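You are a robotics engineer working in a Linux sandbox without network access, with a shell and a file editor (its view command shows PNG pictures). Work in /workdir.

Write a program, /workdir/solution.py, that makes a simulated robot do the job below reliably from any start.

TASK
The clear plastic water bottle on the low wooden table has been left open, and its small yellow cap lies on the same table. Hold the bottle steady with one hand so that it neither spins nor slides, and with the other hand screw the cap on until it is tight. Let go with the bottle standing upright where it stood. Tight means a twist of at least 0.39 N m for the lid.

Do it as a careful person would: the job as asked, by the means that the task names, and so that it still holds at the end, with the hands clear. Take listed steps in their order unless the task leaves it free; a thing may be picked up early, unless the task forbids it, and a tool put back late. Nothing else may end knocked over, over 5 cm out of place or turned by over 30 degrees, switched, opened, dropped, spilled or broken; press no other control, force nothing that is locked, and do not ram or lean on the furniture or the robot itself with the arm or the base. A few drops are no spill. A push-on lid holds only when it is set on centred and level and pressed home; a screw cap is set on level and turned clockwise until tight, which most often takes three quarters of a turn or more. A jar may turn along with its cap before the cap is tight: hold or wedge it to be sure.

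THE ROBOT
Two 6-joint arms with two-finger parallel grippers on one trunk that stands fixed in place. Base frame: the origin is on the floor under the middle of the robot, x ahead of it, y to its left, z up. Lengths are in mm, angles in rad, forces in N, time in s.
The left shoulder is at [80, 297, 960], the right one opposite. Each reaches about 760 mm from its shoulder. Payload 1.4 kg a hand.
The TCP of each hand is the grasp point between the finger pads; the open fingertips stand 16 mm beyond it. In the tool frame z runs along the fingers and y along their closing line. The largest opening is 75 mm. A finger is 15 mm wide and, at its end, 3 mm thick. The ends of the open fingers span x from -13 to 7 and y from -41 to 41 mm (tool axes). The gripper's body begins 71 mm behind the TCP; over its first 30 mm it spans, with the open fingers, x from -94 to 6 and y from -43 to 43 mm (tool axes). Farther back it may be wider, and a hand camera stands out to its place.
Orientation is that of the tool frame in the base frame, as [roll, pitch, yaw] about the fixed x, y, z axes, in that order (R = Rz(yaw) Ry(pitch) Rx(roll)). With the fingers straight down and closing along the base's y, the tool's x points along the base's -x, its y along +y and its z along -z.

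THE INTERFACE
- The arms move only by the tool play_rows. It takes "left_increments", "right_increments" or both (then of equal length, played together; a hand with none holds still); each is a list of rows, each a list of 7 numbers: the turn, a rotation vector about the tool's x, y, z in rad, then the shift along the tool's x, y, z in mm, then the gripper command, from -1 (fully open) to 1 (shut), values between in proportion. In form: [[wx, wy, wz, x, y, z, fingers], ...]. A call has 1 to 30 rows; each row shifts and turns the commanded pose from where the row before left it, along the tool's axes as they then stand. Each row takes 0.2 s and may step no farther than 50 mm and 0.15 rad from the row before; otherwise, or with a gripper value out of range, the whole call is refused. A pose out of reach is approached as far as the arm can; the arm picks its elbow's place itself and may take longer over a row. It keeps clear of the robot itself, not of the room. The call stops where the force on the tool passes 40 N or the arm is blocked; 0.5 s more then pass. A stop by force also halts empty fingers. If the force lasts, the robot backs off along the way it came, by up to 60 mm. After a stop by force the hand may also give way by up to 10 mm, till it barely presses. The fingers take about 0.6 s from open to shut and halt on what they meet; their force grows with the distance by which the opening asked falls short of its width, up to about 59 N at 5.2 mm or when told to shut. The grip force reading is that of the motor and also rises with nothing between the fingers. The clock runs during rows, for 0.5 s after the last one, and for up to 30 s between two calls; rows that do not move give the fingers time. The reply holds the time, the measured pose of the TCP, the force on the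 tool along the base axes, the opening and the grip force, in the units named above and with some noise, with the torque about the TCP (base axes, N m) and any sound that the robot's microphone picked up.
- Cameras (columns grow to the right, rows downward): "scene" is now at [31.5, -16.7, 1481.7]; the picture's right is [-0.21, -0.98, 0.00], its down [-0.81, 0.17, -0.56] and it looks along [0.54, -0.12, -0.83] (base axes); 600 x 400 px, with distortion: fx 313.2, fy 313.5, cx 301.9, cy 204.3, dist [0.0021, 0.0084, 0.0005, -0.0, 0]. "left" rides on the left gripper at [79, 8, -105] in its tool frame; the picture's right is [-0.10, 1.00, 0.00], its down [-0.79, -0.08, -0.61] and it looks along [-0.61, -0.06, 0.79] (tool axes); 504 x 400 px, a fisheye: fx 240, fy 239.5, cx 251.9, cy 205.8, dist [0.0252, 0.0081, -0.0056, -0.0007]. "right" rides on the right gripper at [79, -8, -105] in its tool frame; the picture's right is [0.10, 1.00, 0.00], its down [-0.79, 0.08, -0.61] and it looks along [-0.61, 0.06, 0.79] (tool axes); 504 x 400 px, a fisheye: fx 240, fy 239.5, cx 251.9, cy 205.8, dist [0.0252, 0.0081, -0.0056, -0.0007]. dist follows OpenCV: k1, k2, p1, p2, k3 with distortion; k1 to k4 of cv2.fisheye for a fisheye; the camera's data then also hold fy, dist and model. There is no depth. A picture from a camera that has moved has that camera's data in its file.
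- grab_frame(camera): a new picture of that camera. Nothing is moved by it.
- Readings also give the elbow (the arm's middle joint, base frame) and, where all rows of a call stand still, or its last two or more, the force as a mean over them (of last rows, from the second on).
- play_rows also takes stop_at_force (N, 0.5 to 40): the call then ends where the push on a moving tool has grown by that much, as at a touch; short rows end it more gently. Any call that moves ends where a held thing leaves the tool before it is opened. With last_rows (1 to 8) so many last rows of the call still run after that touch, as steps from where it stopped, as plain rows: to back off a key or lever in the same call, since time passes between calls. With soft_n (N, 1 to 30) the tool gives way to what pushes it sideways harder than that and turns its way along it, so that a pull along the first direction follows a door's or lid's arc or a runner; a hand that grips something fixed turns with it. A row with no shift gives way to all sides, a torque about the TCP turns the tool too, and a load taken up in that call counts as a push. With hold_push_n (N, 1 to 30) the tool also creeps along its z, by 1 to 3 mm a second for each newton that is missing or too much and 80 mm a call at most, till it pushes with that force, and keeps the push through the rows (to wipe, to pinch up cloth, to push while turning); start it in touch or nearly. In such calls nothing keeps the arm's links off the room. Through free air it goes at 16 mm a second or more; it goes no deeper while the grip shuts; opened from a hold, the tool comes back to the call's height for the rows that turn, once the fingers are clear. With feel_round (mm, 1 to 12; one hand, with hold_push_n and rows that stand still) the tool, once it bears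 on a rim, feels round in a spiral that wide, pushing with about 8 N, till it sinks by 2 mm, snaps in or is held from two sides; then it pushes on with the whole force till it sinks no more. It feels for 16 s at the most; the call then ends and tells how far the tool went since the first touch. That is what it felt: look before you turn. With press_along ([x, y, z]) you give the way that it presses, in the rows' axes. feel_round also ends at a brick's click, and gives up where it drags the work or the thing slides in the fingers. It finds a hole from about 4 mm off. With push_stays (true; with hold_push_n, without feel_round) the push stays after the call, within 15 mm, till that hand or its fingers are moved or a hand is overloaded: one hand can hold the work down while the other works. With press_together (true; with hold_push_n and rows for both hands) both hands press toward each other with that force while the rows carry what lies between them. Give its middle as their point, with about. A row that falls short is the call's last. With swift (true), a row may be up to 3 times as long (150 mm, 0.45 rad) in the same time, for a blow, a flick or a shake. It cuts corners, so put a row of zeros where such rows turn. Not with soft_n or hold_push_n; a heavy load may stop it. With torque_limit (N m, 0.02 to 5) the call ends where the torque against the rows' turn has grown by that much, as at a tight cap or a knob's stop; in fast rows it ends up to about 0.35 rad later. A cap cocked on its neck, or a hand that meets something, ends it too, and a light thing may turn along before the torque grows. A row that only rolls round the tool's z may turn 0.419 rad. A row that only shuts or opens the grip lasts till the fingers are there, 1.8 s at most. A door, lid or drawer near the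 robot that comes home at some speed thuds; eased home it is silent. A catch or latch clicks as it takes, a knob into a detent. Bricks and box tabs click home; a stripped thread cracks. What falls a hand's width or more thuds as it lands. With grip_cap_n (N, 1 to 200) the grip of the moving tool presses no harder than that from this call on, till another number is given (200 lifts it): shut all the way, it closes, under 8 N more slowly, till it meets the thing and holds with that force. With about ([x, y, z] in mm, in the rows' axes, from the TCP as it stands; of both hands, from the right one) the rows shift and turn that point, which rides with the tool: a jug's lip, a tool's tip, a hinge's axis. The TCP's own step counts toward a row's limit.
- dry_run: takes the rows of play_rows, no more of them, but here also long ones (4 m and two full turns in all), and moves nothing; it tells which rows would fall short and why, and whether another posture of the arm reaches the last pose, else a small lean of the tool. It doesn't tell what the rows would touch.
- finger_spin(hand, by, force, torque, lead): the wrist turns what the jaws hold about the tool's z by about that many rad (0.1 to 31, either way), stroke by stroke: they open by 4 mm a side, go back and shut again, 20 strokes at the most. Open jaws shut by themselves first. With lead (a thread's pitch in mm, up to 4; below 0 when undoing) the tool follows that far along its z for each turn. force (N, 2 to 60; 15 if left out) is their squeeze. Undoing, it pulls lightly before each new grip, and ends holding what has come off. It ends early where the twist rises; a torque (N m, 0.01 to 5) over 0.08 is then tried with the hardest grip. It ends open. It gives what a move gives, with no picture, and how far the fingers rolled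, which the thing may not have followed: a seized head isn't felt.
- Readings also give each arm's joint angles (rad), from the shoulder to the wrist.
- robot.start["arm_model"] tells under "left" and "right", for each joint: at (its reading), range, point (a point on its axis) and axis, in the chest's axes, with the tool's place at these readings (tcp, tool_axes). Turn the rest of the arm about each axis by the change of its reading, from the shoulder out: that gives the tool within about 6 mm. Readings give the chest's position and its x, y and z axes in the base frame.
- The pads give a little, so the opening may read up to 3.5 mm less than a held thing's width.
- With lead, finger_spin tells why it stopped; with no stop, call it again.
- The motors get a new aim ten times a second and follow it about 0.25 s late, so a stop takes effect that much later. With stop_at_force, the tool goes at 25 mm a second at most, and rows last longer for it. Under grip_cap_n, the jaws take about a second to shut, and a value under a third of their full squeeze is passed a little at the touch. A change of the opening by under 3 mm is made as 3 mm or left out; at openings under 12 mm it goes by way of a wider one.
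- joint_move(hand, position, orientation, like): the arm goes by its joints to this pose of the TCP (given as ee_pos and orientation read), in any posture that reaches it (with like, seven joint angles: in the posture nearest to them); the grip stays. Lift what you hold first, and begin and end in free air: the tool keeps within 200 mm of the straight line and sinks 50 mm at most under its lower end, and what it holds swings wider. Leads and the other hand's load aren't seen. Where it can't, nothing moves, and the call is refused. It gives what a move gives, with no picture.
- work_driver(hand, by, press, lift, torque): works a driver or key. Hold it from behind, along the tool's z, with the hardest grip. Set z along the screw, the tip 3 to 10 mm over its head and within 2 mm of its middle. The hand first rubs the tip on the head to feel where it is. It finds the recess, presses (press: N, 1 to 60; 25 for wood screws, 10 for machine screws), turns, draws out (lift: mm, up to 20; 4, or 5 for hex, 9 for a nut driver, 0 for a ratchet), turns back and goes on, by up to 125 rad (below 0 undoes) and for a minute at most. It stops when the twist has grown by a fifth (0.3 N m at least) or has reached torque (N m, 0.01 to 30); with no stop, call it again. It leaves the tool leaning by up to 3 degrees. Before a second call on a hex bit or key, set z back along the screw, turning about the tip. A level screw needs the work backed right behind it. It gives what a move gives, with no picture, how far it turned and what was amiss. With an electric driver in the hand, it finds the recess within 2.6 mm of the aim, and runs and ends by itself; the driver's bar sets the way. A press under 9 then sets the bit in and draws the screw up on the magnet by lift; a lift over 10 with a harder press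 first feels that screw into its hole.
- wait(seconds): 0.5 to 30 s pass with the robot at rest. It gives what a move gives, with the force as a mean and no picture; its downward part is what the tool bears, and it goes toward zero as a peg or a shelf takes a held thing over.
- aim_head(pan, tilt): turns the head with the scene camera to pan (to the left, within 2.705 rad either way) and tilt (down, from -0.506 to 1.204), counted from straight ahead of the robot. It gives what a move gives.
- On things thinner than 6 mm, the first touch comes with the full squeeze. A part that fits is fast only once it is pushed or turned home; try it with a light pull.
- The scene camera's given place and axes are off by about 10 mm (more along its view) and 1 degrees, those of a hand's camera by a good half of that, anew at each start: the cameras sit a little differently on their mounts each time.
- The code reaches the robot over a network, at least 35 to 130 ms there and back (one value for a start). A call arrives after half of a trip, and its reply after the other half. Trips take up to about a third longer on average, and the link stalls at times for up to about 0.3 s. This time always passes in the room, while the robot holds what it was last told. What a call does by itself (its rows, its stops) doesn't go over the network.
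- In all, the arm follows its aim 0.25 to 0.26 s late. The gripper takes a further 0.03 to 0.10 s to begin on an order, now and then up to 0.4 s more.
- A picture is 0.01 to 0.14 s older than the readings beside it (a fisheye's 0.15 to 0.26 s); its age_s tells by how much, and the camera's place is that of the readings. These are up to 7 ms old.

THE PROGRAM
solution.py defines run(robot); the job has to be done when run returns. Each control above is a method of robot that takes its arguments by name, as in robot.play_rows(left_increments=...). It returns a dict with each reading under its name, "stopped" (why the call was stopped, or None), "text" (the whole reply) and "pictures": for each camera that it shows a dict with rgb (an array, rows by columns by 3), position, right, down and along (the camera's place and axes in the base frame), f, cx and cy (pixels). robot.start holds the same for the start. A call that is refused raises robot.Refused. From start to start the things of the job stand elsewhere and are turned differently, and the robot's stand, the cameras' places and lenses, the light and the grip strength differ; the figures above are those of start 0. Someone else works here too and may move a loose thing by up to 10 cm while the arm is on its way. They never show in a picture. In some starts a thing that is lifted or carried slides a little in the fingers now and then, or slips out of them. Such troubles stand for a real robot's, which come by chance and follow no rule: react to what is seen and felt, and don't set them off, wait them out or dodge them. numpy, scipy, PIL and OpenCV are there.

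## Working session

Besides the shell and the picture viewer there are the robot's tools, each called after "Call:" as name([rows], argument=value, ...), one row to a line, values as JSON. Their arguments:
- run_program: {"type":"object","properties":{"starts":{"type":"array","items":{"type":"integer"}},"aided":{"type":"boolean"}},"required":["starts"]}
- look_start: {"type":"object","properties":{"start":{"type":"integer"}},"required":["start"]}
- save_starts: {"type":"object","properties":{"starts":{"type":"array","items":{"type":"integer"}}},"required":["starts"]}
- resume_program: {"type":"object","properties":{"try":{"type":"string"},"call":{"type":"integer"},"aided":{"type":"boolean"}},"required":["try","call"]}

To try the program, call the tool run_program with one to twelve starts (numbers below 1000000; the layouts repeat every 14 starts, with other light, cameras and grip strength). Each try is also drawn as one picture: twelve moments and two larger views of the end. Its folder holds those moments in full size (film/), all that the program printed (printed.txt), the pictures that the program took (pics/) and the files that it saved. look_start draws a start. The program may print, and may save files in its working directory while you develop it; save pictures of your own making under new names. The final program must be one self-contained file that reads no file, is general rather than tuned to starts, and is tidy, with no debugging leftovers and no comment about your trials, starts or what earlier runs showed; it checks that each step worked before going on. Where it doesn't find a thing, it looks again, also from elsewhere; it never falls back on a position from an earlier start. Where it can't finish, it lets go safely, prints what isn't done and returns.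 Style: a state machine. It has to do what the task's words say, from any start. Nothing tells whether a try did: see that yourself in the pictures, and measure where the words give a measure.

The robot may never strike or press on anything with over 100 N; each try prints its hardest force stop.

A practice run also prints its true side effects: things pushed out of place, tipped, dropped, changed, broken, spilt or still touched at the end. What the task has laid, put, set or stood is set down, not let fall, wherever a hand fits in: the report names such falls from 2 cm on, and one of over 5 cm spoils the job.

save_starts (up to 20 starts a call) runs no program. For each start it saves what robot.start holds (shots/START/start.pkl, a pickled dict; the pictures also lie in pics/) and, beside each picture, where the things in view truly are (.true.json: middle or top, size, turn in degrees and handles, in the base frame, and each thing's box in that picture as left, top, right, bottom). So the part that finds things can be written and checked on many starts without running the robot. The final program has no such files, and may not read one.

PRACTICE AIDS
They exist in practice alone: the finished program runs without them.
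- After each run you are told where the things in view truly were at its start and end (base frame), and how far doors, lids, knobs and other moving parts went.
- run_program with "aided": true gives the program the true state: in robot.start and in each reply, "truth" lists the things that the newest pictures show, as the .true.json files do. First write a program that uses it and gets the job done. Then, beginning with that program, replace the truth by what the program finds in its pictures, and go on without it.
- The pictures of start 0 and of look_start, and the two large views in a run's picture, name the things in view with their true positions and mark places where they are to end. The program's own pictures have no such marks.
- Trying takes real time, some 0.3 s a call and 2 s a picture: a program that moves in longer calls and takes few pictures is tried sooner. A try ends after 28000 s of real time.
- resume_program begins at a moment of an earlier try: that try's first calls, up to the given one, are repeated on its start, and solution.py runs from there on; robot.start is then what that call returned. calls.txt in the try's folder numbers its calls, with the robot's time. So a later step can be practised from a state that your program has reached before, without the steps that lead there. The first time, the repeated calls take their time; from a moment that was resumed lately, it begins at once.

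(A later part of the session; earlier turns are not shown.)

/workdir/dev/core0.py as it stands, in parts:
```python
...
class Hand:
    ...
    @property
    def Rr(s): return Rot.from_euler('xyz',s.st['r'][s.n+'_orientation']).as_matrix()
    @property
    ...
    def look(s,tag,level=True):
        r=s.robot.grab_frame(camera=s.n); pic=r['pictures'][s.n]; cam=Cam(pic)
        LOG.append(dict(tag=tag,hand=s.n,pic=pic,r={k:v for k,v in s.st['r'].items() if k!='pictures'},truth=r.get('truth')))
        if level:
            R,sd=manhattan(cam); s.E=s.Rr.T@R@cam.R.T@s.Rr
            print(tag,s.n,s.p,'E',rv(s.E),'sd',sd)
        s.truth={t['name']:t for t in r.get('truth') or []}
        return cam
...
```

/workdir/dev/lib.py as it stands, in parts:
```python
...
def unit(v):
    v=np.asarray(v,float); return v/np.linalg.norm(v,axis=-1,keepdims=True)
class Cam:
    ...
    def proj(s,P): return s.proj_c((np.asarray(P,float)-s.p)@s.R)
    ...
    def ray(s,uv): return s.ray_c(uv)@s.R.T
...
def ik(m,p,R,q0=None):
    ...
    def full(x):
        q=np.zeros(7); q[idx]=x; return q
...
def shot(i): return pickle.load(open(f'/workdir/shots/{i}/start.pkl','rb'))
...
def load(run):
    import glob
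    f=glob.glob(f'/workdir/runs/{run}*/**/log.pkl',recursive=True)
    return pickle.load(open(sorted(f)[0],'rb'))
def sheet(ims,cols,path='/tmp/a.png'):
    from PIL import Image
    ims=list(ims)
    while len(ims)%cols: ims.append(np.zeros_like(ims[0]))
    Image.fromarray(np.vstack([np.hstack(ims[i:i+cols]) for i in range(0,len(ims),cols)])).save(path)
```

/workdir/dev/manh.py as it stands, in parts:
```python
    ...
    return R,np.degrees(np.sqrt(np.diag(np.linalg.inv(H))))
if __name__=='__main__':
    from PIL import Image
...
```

View /tmp/a.png

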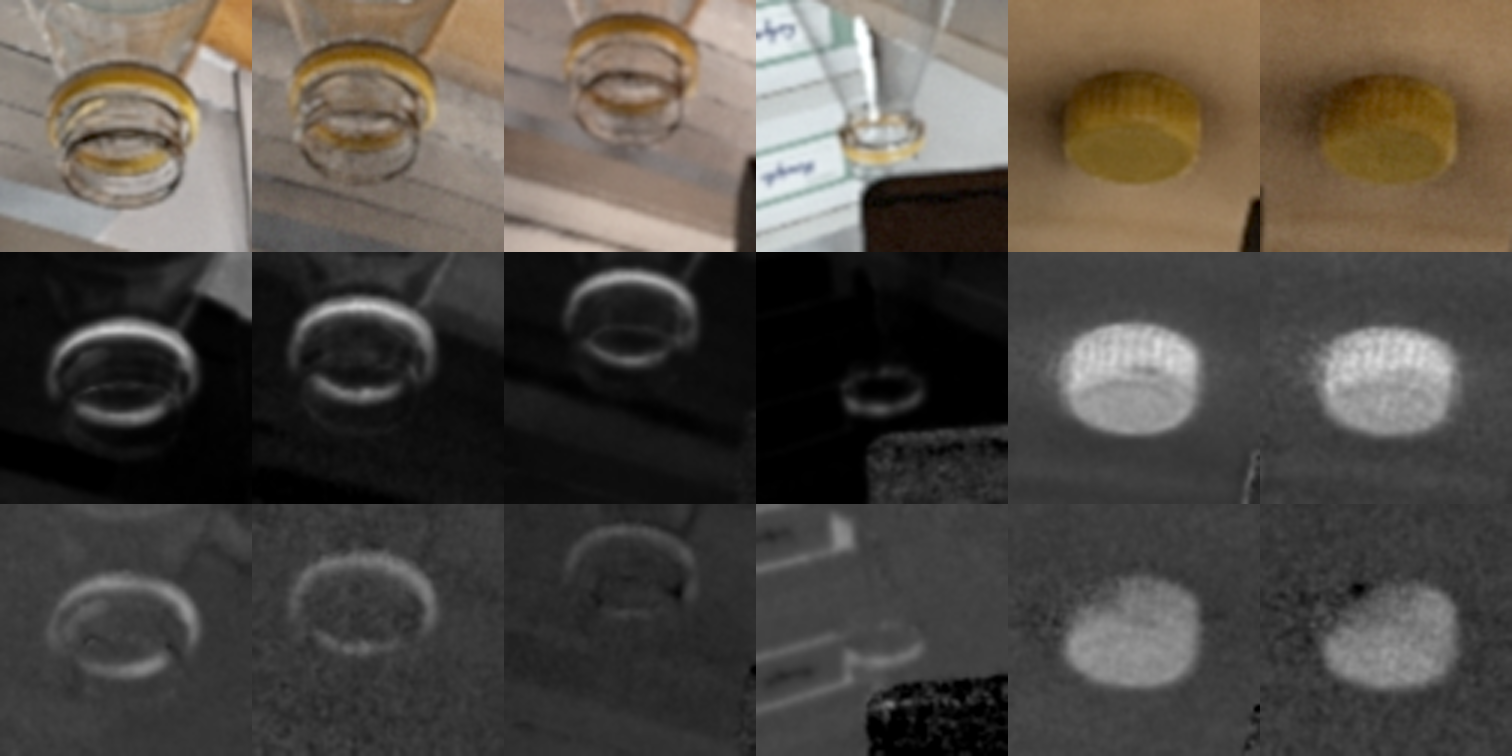

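View /tmp/b.png

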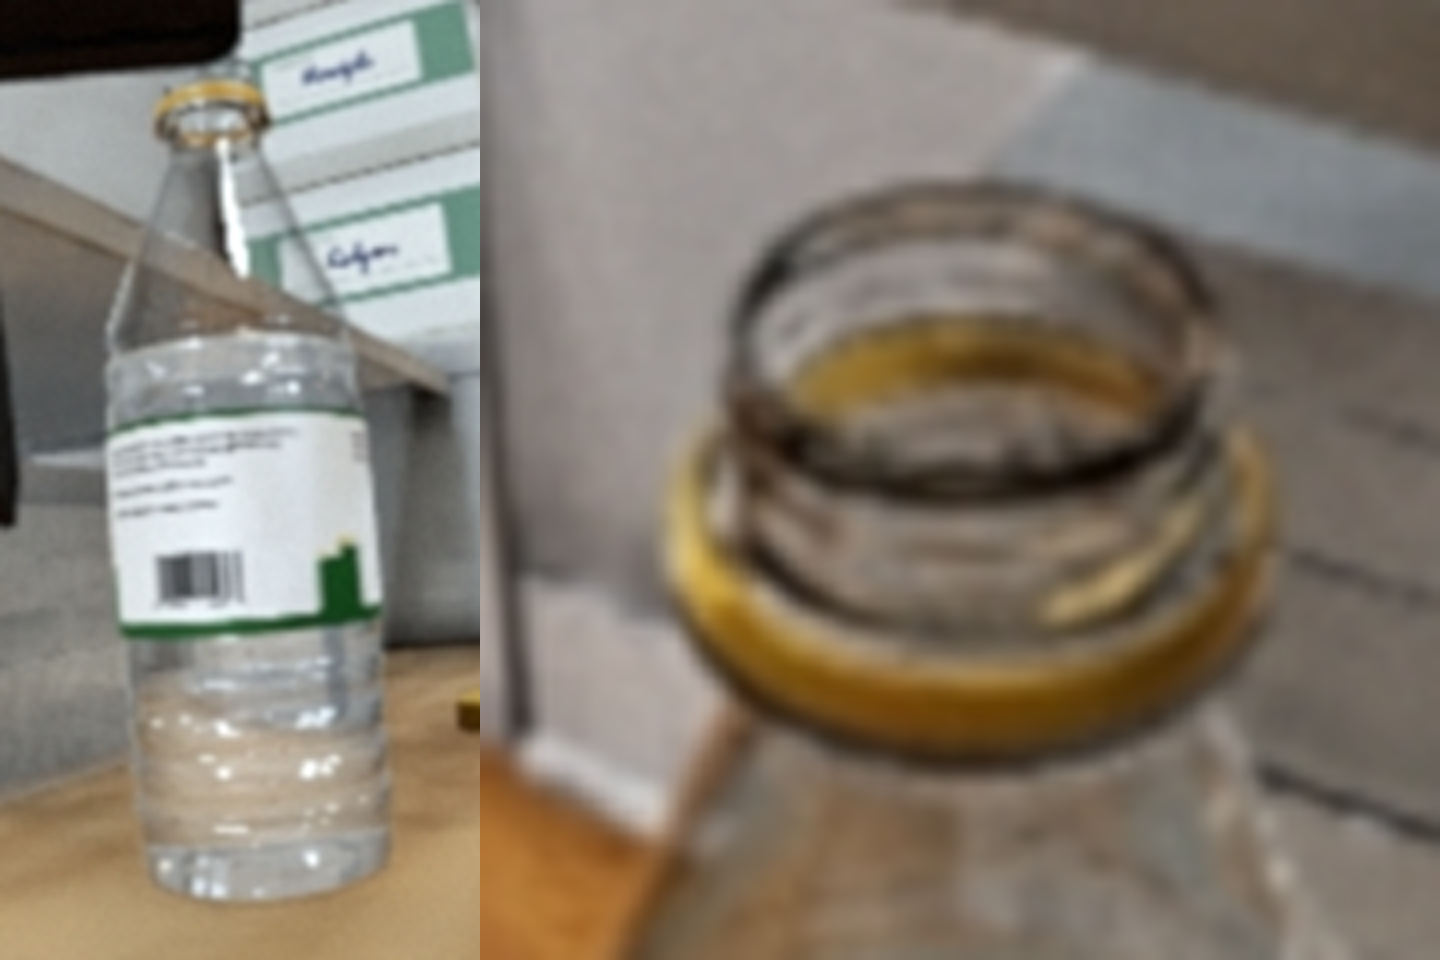

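```bash
cd /workdir/dev; cat > e2.py <<'EOF'
from lib import *
D=np.diag([-1,1,-1.])
def Rz(a): return Rot.from_euler('z',a,degrees=True).as_matrix()
def Ry(a): return Rot.from_euler('y',a,degrees=True).as_matrix()
def aim(az,tilt): return Rz(az)@Ry(-tilt)@D
s=shot(0); m=s['arm_model']['right']
def ok(m,p,R):
    q,e=ik(m,np.array(p,float),R); idx=[0,1,3,4,5,6]; rg=np.array(m['range'])[idx]; q=q[idx]
    mg=np.degrees(np.minimum(q-rg[:,0],rg[:,1]-q)); mg[2]-=0
    return e<.5, mg, np.degrees(q)
for B in [(491,176),(447,155),(512,77),(450,70),(413,29),(466,-34),(400,-60),(510,200)]:
    print(B,'dir',round(np.degrees(np.arctan2(B[1]+300,B[0]-60))))
    for phi in (35,45,52,60):
        o=''
        for az in range(-20,121,10):
            k,mg,q=ok(m,[*B,668],aim(az,phi)); o+=f'{mg.min():3.0f}' if k else '  .'
        print('   ',phi,o)
print('az     '+''.join(f'{a:3d}' for a in range(-20,121,10)))
for C in [(490,-20),(490,-120),(390,-70),(440,-120),(390,-160),(490,80)]:
    print(C)
    for phi in (35,45,52):
        o=''
        for az in range(-20,121,10):
            k,mg,q=ok(m,[*C,466],aim(az,phi)); o+=f'{mg.min():3.0f}' if k else '  .'
        print('   ',phi,o)
print(ok(m,[491,176,668],aim(48,45)))
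EOF
python3 e2.py
```

```text
(491, 176) dir 48
    35   .  .  .  .  .  .  .  .  .  .  .  .  .  .  .
    45   .  .  .  . 29 33 34 35 34 31 26  .  .  .  .
    52   .  .  . 29 34 36 37 38 37 35 32 25  .  .  .
    60   .  . 23 31 35 37 38 38 38 36 34 29  .  .  .
(447, 155) dir 50
    35   .  . 12 33 37 39 40 41 40 39 37 33  .  .  .
    45   .  . 35 40 42 44 45 45 45 44 42 39 34  .  .
    52   . 28 37 41 44 45 46 46 46 45 43 41 36 26  .
    60   . 30 37 41 43 44 45 45 45 44 43 41 37 29  .
(512, 77) dir 40
    35   . 31 37 40 41 42 43 42 41 40 36 31  .  .  .
    45  29 37 42 44 46 47 47 47 46 44 42 37 28  .  .
    52  32 39 43 45 46 47 47 47 46 45 43 39 31  .  .
    60  32 39 42 44 45 46 46 46 45 44 42 39 32  .  .
(450, 70) dir 43
    35  42 46 49 50 52 52 53 53 52 51 50 48 45 41 34
    45  43 48 50 52 53 54 54 54 54 53 52 50 46 41 33
    52  39 43 49 52 53 52 50 50 53 53 51 47 42 38 30
    60  31 36 43 50 42 37 35 35 38 44 50 41 34 30 25
(413, 29) dir 43
    35  52 56 58 59 60 60 60 60 60 59 59 57 55 48 35
    45  45 49 55 59 59 55 53 53 56 60 58 52 48 44 32
    52  38 43 49 53 46 41 39 39 43 48 54 46 41 37 29
    60  30 35 43 39 31 25 23 24 27 34 43 40 33 29 25
(466, -34) dir 33
    35  56 57 59 59 60 60 60 60 59 58 57 55 48 36 23
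    45  49 55 59 59 55 53 54 56 59 58 53 48 44 32 18
    52  43 49 54 46 42 40 40 43 49 54 47 41 37 29 14
    60  35 43 40 31 26 24 24 28 34 43 40 33 29 25  7
(400, -60) dir 35
    35  57 61 58 56 54 53 53 54 56 58 61 58 49 37 24
    45  48 53 52 48 43 40 40 42 47 51 53 48 45 33 19
    52  41 46 43 34 28 25 25 28 34 43 47 41 37 29 13
    60  33 39 29 19 12  9  9 12 18 28 40 33 29 24  6
(510, 200) dir 48
    35   .  .  .  .  .  .  .  .  .  .  .  .  .  .  .
    45   .  .  .  .  .  .  .  .  .  .  .  .  .  .  .
    52   .  .  .  .  . 25 28 28 27 22  .  .  .  .  .
    60   .  .  .  . 26 29 31 31 31 28 23  .  .  .  .
az     -20-10  0 10 20 30 40 50 60 70 80 90100110120
(490, -20)
    35   7 11 13 14 15 15 15 15 14 13 10  4  .  .  .
    45   8 12 13 14 15 15 15 15 14 13 11  6  .  .  .
    52   7 10 12 12 12 12 12 12 12 11 10  5  .  .  .
(490, -120)
    35  19 20 20 21 21 21 21 20 20 19 17 14 10  .  .
    45  18 18 18 18 18 18 18 18 18 18 16 13  4  .  .
    52  16 15 15 15 15 15 15 15 16 15 14 10  .  .  .
(390, -70)
    35  24 24 24 24 24 24 24 24 24 24 24 24 23 22 20
    45  22 21 21 20 19 19 19 19 20 21 21 22 21 19 15
    52  19 18 17 16 15 14 14 15 16 17 18 19 18 16 10
(440, -120)
    35  23 23 23 23 23 23 23 23 23 23 23 22 20 17 13
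    45  21 20 20 19 19 19 19 20 20 21 21 20 17 12  0
    52  18 17 16 15 15 15 15 16 17 18 18 17 14  5  .
(390, -160)
    35  25 25 24 24 23 23 24 24 25 25 26 26 25 20  9
    45  22 20 19 18 16 16 18 19 21 22 23 23 22 13  1
    52  18 16 12  7  4  5  8 15 17 19 20 20 19  7  .
(490, 80)
    35   .  .  .  .  .  .  .  .  .  .  .  .  .  .  .
    45   .  .  .  .  .  2  3  2  0  .  .  .  .  .  .
    52   .  .  .  .  1  3  3  3  2  .  .  .  .  .  .
(np.True_, array([125.19150704,  34.63517916,  47.19147493,  85.55530711,
        87.86322759, 117.86592227]), array([47.80851554, 83.36490579, 49.19167059,  2.44470768, 89.86342325,
       -0.13416268]))
```

```bash
cd /workdir/dev; cat > fing.py <<'EOF'
from lib import *
from scipy import ndimage as ndi
from scipy.optimize import least_squares
np.set_printoptions(precision=2,suppress=True,linewidth=200)
def mount(pic,r,h):
    cam=Cam(pic); Rr=Rot.from_euler('xyz',r[h+'_orientation']).as_matrix()
    return Rr.T@(cam.p-r[h+'_ee_pos']),Rr.T@cam.R
data=[]
for i in range(20):
    s=shot(i)
    for h in ('left','right'): data.append((f'{i}{h}',h,s['pictures'][h],s[h+'_width'],mount(s['pictures'][h],s,h)))
for i in (13,3,6,11):
    for e in load(f'003_start{i}'):
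        if e['tag'] in('w50','w30','side'): data.append((f'{i}right','right',e['pic'],e['r']['right_width'],None))
M={h:(np.mean([d[4][0] for d in data if d[1]==h and d[4]],0),Rot.from_matrix([d[4][1] for d in data if d[1]==h and d[4]]).mean().as_matrix()) for h in('left','right')}
print(M)
# silhouette points near each tip
def contour(pic,h,w,sgn):
    cam=Cam(pic); cam.p,cam.R=M[h]
    g=cv2.cvtColor(pic['rgb'],cv2.COLOR_RGB2GRAY).astype('float32')
    k=4; G=cv2.resize(cv2.GaussianBlur(g,(0,0),.6),None,fx=k,fy=k,interpolation=cv2.INTER_CUBIC)
    lo=cv2.erode(G,np.ones((21,21))); hi=cv2.dilate(G,np.ones((21,21)))
    m=(((G<(lo+hi)/2)&(lo<75)&(hi-lo>35))|(hi<85)).astype('uint8')
    c=cam.proj([0,sgn*(w/2+2),-12])
    n,l=cv2.connectedComponents(m); 
    u0=cam.proj([0,sgn*(w/2+1),16]); x0,y0=(int(u0[0])-45)*k,(int(u0[1])-18)*k
    sub=m[y0:y0+75*k,x0:x0+90*k]; n,l,st,_=cv2.connectedComponentsWithStats(sub); b=1+st[1:,4].argmax()
    cs=max(cv2.findContours((l==b).astype('uint8'),cv2.RETR_EXTERNAL,cv2.CHAIN_APPROX_NONE)[0],key=len)[:,0].astype(float)
    cs=cs[(cs[:,1]<75*k-3)&(cs[:,0]>2)&(cs[:,0]<90*k-3)]
    cs=(cs+[x0,y0]+.5)/k-.5; tip=cs[cs[:,1]<cs[:,1].min()+.4].mean(0)
    return cs[np.linalg.norm(cs-tip,axis=1)<42],tip
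if __name__=='__main__':
    obs=[]; ims=[]
    for name,h,pic,w,_ in data:
        for sgn in(-1,1):
            cs,tip=contour(pic,h,w,sgn); obs.append((name,h,w,sgn,cs,tip,pic))
    names=sorted({o[0] for o in obs})
    # tips only first
    def res(x):
        out=[]
        for name,h,w,sgn,cs,tip,pic in obs:
            cam=Cam(pic); i=names.index(name); cam.p=M[h][0]+x[3+3*i:6+3*i]; cam.R=M[h][1]
            out+=list((cam.proj([x[0],sgn*(w/2+x[1]),x[2]])-tip)/.5)
        return np.r_[out,x[3:]/3]
    r=least_squares(res,np.r_[0,1,16,np.zeros(3*len(names))],loss='soft_l1')
    print('tip',r.x[:3],'res',np.median(np.abs(r.fun[:2*len(obs)]))*.5,np.abs(r.fun[:2*len(obs)]).max()*.5,'sd',r.x[3:].reshape(-1,3).std(0))
    # lift the contours
    A=[];Bk=[]
    for name,h,w,sgn,cs,tip,pic in obs:
        cam=Cam(pic); i=names.index(name); cam.p=M[h][0]+r.x[3+3*i:6+3*i]; cam.R=M[h][1]
        d=cam.ray(cs); 
        for X in (r.x[0],):
            P=cam.p+d*((X-cam.p[0])/d[:,0])[:,None]
            P[:,1]=P[:,1]*sgn-w/2; A.append((w,sgn,h,P))
        P=cam.p+d*((sgn*w/2-cam.p[1])/d[:,1])[:,None]; Bk.append((w,sgn,h,P))
    im=np.full((700,1400,3),255,'uint8')
    for w,sgn,h,P in A:
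        col=(255,0,0) if w>70 else (0,160,0) if w>40 else (0,0,255)
        for p in P[::2]:
            u,v=int(300+p[1]*18),int(360-p[2]*18)
            if 0<=u<700 and 0<=v<700: im[v,u]=col
    for w,sgn,h,P in Bk:
        col=(255,0,0) if w>70 else (0,160,0) if w>40 else (0,0,255)
        for p in P[::2]:
            u,v=int(1200+p[0]*10),int(300-p[2]*10)
            if 700<=u<1400 and 0<=v<700: im[v,u]=col
    for t in range(-20,21,5):
        cv2.putText(im,str(t),(0,360-t*18),0,.4,(0,0,0)); cv2.putText(im,str(t),(300+t*18,690),0,.4,(0,0,0))
    for t in range(-40,21,10):
        cv2.putText(im,str(t),(700,300-t*10),0,.4,(0,0,0)); cv2.putText(im,str(t),(1200+t*10,690),0,.4,(0,0,0))
    sheet([im],1)
    pickle.dump((obs,names,r.x,M),open('/tmp/fing.pkl','wb'))
EOF
python3 fing.py
```

```text
{'left': (array([  79.26,    7.67, -104.86]), array([[-0.1 , -0.79, -0.61],
       [ 1.  , -0.08, -0.06],
       [-0.  , -0.61,  0.79]])), 'right': (array([  78.97,   -7.71, -105.08]), array([[ 0.1 , -0.79, -0.61],
       [ 1.  ,  0.08,  0.06],
       [-0.  , -0.61,  0.79]]))}
tip [20.45 -3.88 -6.83] res 0.3435015299171056 43.48729622731929 sd [ 9.81  6.68 16.03]
```

View /tmp/a.png

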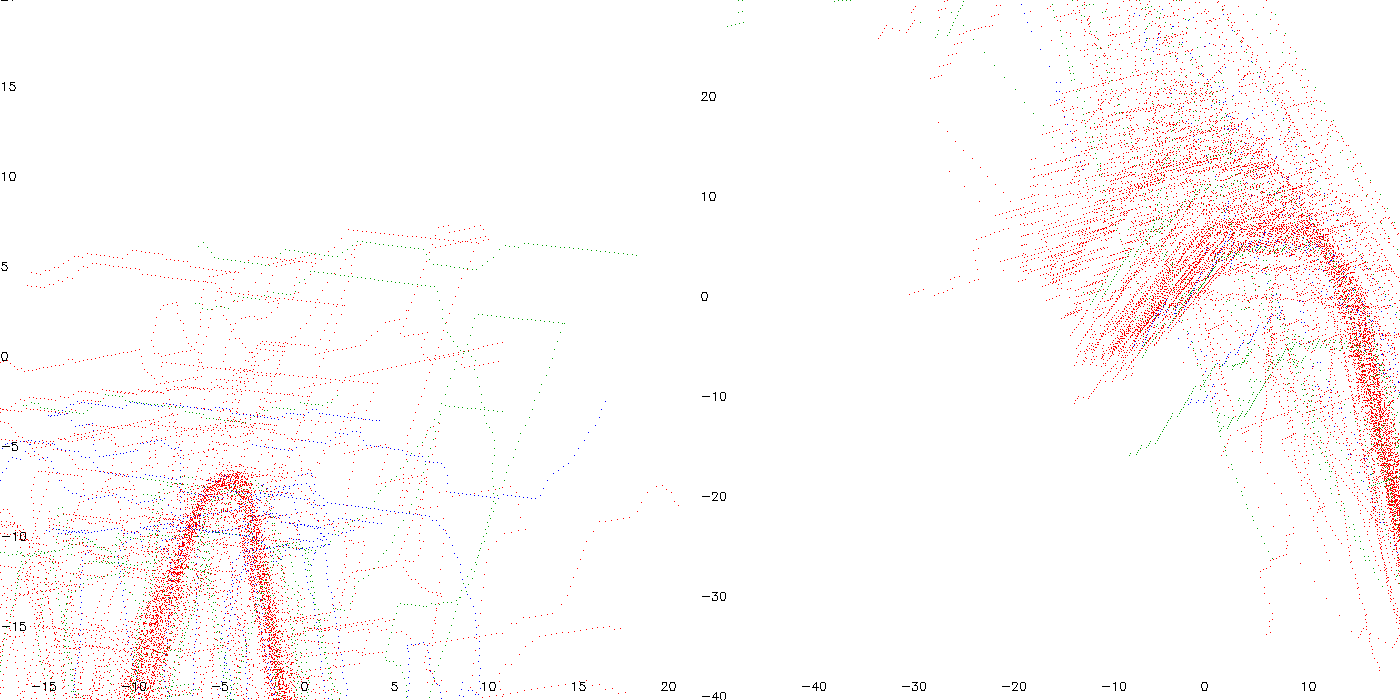

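```bash
cd /workdir/dev; cat > fing2.py <<'EOF'
from fing import *
def samp(img,uv): return ndi.map_coordinates(img,[uv[...,1],uv[...,0]],order=1,mode='nearest')
# polyline from outer edge, over the tip, down the inner edge (x, y beyond the pad, z)
V0=np.array([[4,7,-8],[4,2.8,15],[4,2.2,16],[1,0,16],[-4,0,14],[-16,0,-4.]])
CNT=[10,1,2,2,10]
def pts(V,w):
    P=[];T=[]
    for s in(-1,1):
        W=(V+[0,w/2,0])*[1,s,1]
        for a,b,n in zip(W[:-1],W[1:],CNT):
            t=((np.arange(n)+.5)/n)[:,None]; P.append(a+(b-a)*t); T.append(np.tile(unit(b-a)*s,(n,1)))
    return np.vstack(P),np.vstack(T)
def outline(cam,V,w,dt):
    P,T=pts(V,w); dt=np.asarray(dt)[...,None,:]
    uv=cam.proj(P-dt); t=unit(cam.proj(P+T*.5-dt)-uv)
    return uv,np.stack([-t[...,1],t[...,0]],-1)
def locate(img,uv,n,reach):
    s=np.arange(-reach-.5,reach+.51,.25); pr=samp(img,uv[:,None]+n[:,None]*s[None,:,None])
    g=pr[:,4:]-pr[:,:-4]; sc=s[2:-2]; i=g.argmax(1); gm=g.max(1)
    w=np.clip(g-.5*gm[:,None],0,None)*(np.abs(sc[None]-sc[i][:,None])<2)
    return (w*sc).sum(1)/(w.sum(1)+1e-9),gm
def feat(pic): return np.sqrt(cv2.GaussianBlur(pic['rgb'].astype('float32').mean(-1),(0,0),.6)+4)
def coarse(cam,img,V,w):
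    g=np.arange(-12,12.1,1.); dt=np.stack(np.meshgrid(g,g,g),-1).reshape(-1,3)
    uv,n=outline(cam,V,w,dt); c=samp(img,uv+1.5*n)-samp(img,uv-1.5*n)
    sc=np.tanh(c/2).mean(1); return dt[sc.argmax()],sc.max()
if __name__=='__main__':
    D=[]
    for name,h,pic,w,_ in data:
        cam=Cam(pic); cam.p,cam.R=M[h]; img=feat(pic); dt,sc=coarse(cam,img,V0,w); D.append([name,cam,img,w,dt])
    names=sorted({d[0] for d in D}); V=V0.copy()
    X=np.zeros((len(names),6))
    for d in D: X[names.index(d[0]),:3]=d[4]
    free=[(0,1),(0,0),(1,1),(1,0),(2,1),(2,0),(3,0),(4,0),(5,0)]
    def camx(cam,x):
        import copy; c=copy.copy(cam); c.R=Rot.from_rotvec(np.radians(x[3:])).as_matrix()@cam.R; return c
    for it,reach in enumerate((4,3,2,2)):
        E=[]
        for name,cam,img,w,_ in D:
            x=X[names.index(name)]; uv,n=outline(camx(cam,x),V,w,x[:3]); o,g=locate(img,uv,n,reach); E.append((uv+n*o[:,None],np.clip(g/1.5,0,1)))
        def res(p):
            Vv=V.copy()
            for (a,b),v in zip(free,p): Vv[a,b]=v
            Xx=p[len(free):].reshape(-1,6); out=[]
            for (name,cam,img,w,_),(e,g) in zip(D,E):
                x=Xx[names.index(name)]; uv,n=outline(camx(cam,x),Vv,w,x[:3]); out.append(((e-uv)*n).sum(1)*g/.3)
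            return np.r_[np.concatenate(out),(Xx/[3,3,3,.3,.3,.3]).ravel(),(p[:len(free)]-[V0[f] for f in free])/3]
        import scipy.sparse as sp
        n1=2*sum(CNT); S=sp.lil_matrix((n1*len(D)+X.size+len(free),len(free)+X.size)); S[:n1*len(D),:len(free)]=1
        for k,d in enumerate(D): i=len(free)+6*names.index(d[0]); S[k*n1:(k+1)*n1,i:i+6]=1
        for k in range(X.size): S[n1*len(D)+k,len(free)+k]=1
        for k in range(len(free)): S[n1*len(D)+X.size+k,k]=1
        r=least_squares(res,np.r_[[V[f] for f in free],X.ravel()],jac_sparsity=S,loss='soft_l1',max_nfev=25)
        for f,v in zip(free,r.x): V[f]=v
        X=r.x[len(free):].reshape(-1,6); rr=r.fun[:n1*len(D)].reshape(len(D),-1)*.3
        print(V.tolist().__repr__()[:0],V.ravel(),'mean',X.mean(0),'sd',X.std(0),'rms',np.median(np.abs(rr)))
    print(np.median(rr,0)); print(np.sqrt((rr**2).mean(1)))
    ims=[]
    for name,cam,img,w,_ in D[:2]+D[40:44]:
        x=X[names.index(name)]; uv,n=outline(camx(cam,x),V,w,x[:3]); im=cv2.resize(cam.rgb[160:240,160:350],None,fx=4,fy=4,interpolation=cv2.INTER_CUBIC)
        for p,q in zip(uv,n): a=(p-[160,160]+.5)*4-.5; cv2.line(im,tuple(a.round().astype(int)),tuple((a+q*5).round().astype(int)),(255,0,0),1)
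        ims.append(im)
    sheet(ims,2)
EOF
time python3 fing2.py
```

```text
{'left': (array([  79.26,    7.67, -104.86]), array([[-0.1 , -0.79, -0.61],
       [ 1.  , -0.08, -0.06],
       [-0.  , -0.61,  0.79]])), 'right': (array([  78.97,   -7.71, -105.08]), array([[ 0.1 , -0.79, -0.61],
       [ 1.  ,  0.08,  0.06],
       [-0.  , -0.61,  0.79]]))}
 [  5.12   6.91  -8.     5.47   2.45  15.     5.23   1.11  16.     2.34   0.    16.    -6.23   0.    14.   -22.69   0.    -4.  ] mean [-0.3  -0.19  1.32  0.02 -0.01 -0.01] sd [5.02 2.85 5.8  0.25 0.19 0.26] rms 0.13077759131212088
 [  5.32   6.7   -8.     5.14   2.69  15.     5.35   1.    16.     2.1    0.    16.    -6.75   0.    14.   -21.36   0.    -4.  ] mean [-0.31 -0.18  1.19  0.01 -0.01  0.01] sd [4.95 2.86 5.8  0.25 0.19 0.26] rms 0.1281679489833154
 [  5.17   6.9   -8.     6.1    2.02  15.     1.24  -0.22  16.     1.97   0.    16.    -6.46   0.    14.   -21.24   0.    -4.  ] mean [-0.21 -0.13  1.07  0.02  0.01  0.02] sd [5.03 2.87 5.77 0.25 0.13 0.25] rms 0.12220329297951155
 [  5.13   6.67  -8.     4.97   2.59  15.     2.39  -0.95  16.    14.1    0.    16.    -6.04   0.    14.   -20.9    0.    -4.  ] mean [-0.4  -0.2   0.36  0.01 -0.   -0.01] sd [4.99 2.83 5.77 0.25 0.17 0.23] rms 0.10251843549024486
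[-0.04  0.    0.02 -0.01  0.04  0.05  0.07  0.11  0.13 -0.   -0.02  0.    0.   -0.07 -0.   -0.05 -0.   -0.01  0.05  0.03  0.09  0.14  0.07 -0.02 -0.17 -0.01 -0.    0.01  0.01  0.01  0.03 -0.   -0.04
 -0.04 -0.21  0.02  0.    0.   -0.03  0.05 -0.11 -0.03 -0.02 -0.03  0.01 -0.    0.02  0.07 -0.1  -0.22]
[0.14 0.24 0.18 0.1  0.15 0.1  0.12 0.2  0.23 0.14 0.15 0.17 0.19 0.3  0.11 0.12 0.12 0.13 0.14 0.12 0.16 0.23 0.17 0.28 0.21 0.12 0.17 0.24 0.17 0.12 0.12 0.17 0.15 0.17 0.15 0.2  0.15 0.19 0.14
 0.14 0.17 0.31 0.33 0.15 0.31 0.25 0.2  0.26 0.35 0.15 0.29 0.34]
real	0m24.203s
user	0m23.749s
sys	0m0.617s
```

View /tmp/a.png

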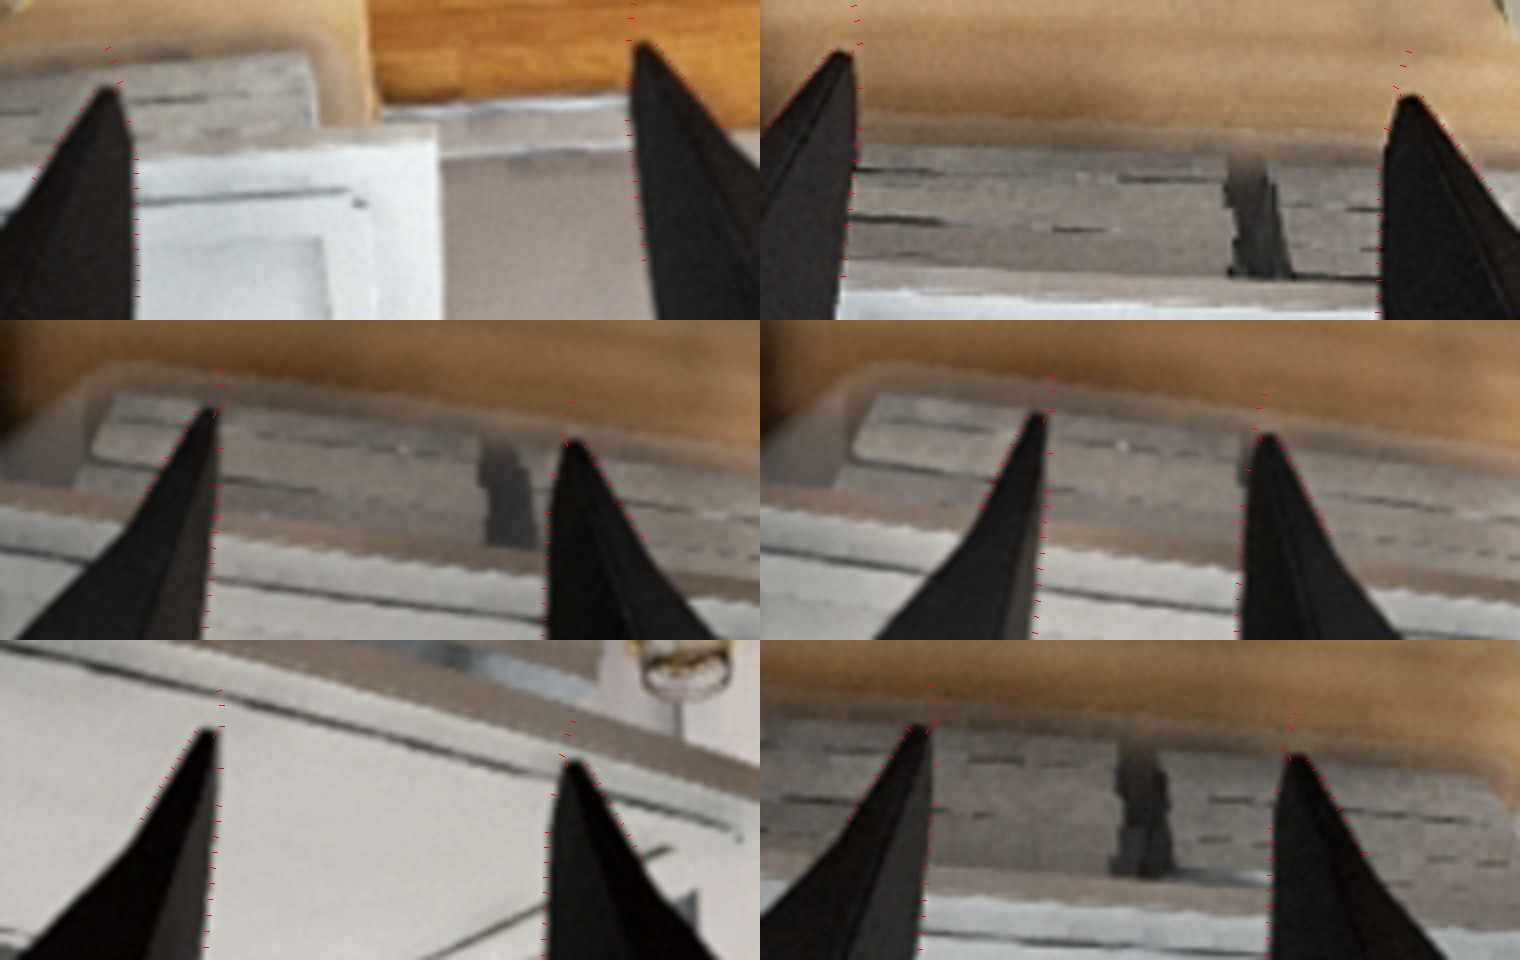

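```bash
cd /workdir/dev; sed -i 's/^V0=.*/V0=np.array([[6,6.8,-8],[6,2.7,15],[6,1.8,16],[4,0,16],[-6,0,15.5],[-21,0,-4.]])/; s/free=\[(0,1).*/free=[(0,1),(1,1),(4,2),(5,0)]/' fing2.py; python3 fing2.py | tail -9
```

```text
       [-0.  , -0.61,  0.79]]))}
 [  6.     6.74  -8.     6.     2.57  15.     6.     1.8   16.     4.     0.    16.    -6.     0.    13.98 -20.53   0.    -4.  ] mean [ 0.4  -0.19  1.07  0.02  0.01 -0.01] sd [4.98 2.86 5.77 0.25 0.19 0.27] rms 0.13408496476945597
 [  6.     6.73  -8.     6.     2.56  15.     6.     1.8   16.     4.     0.    16.    -6.     0.    14.02 -20.55   0.    -4.  ] mean [ 0.39 -0.19  1.06  0.01  0.01 -0.01] sd [4.97 2.88 5.77 0.25 0.2  0.26] rms 0.1275809549149388
 [  6.     6.73  -8.     6.     2.56  15.     6.     1.8   16.     4.     0.    16.    -6.     0.    14.01 -20.55   0.    -4.  ] mean [ 0.39 -0.19  1.05  0.01  0.01 -0.01] sd [4.97 2.88 5.77 0.25 0.2  0.26] rms 0.12808476836642313
 [  6.     6.73  -8.     6.     2.56  15.     6.     1.8   16.     4.     0.    16.    -6.     0.    14.01 -20.55   0.    -4.  ] mean [ 0.39 -0.19  1.05  0.01  0.01 -0.01] sd [4.97 2.88 5.77 0.25 0.2  0.26] rms 0.12824786824150153
[-0.08  0.    0.03  0.    0.04  0.05  0.06  0.09  0.11  0.08 -0.13  0.02  0.08 -0.21  0.12 -0.08 -0.02 -0.03  0.    0.01  0.1   0.14  0.06  0.01 -0.13  0.02  0.01  0.02  0.03  0.    0.01 -0.01 -0.03
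 -0.03 -0.12 -0.27  0.1   0.16 -0.2   0.22 -0.18 -0.08 -0.07 -0.08 -0.02 -0.01  0.01  0.07 -0.09 -0.18]
[0.19 0.3  0.21 0.13 0.15 0.17 0.16 0.2  0.28 0.14 0.19 0.19 0.21 0.31 0.15 0.14 0.2  0.15 0.18 0.16 0.2  0.22 0.2  0.29 0.25 0.15 0.21 0.24 0.21 0.16 0.16 0.19 0.18 0.17 0.17 0.26 0.18 0.2  0.17
 0.17 0.2  0.33 0.36 0.17 0.33 0.28 0.26 0.33 0.45 0.22 0.32 0.41]
```

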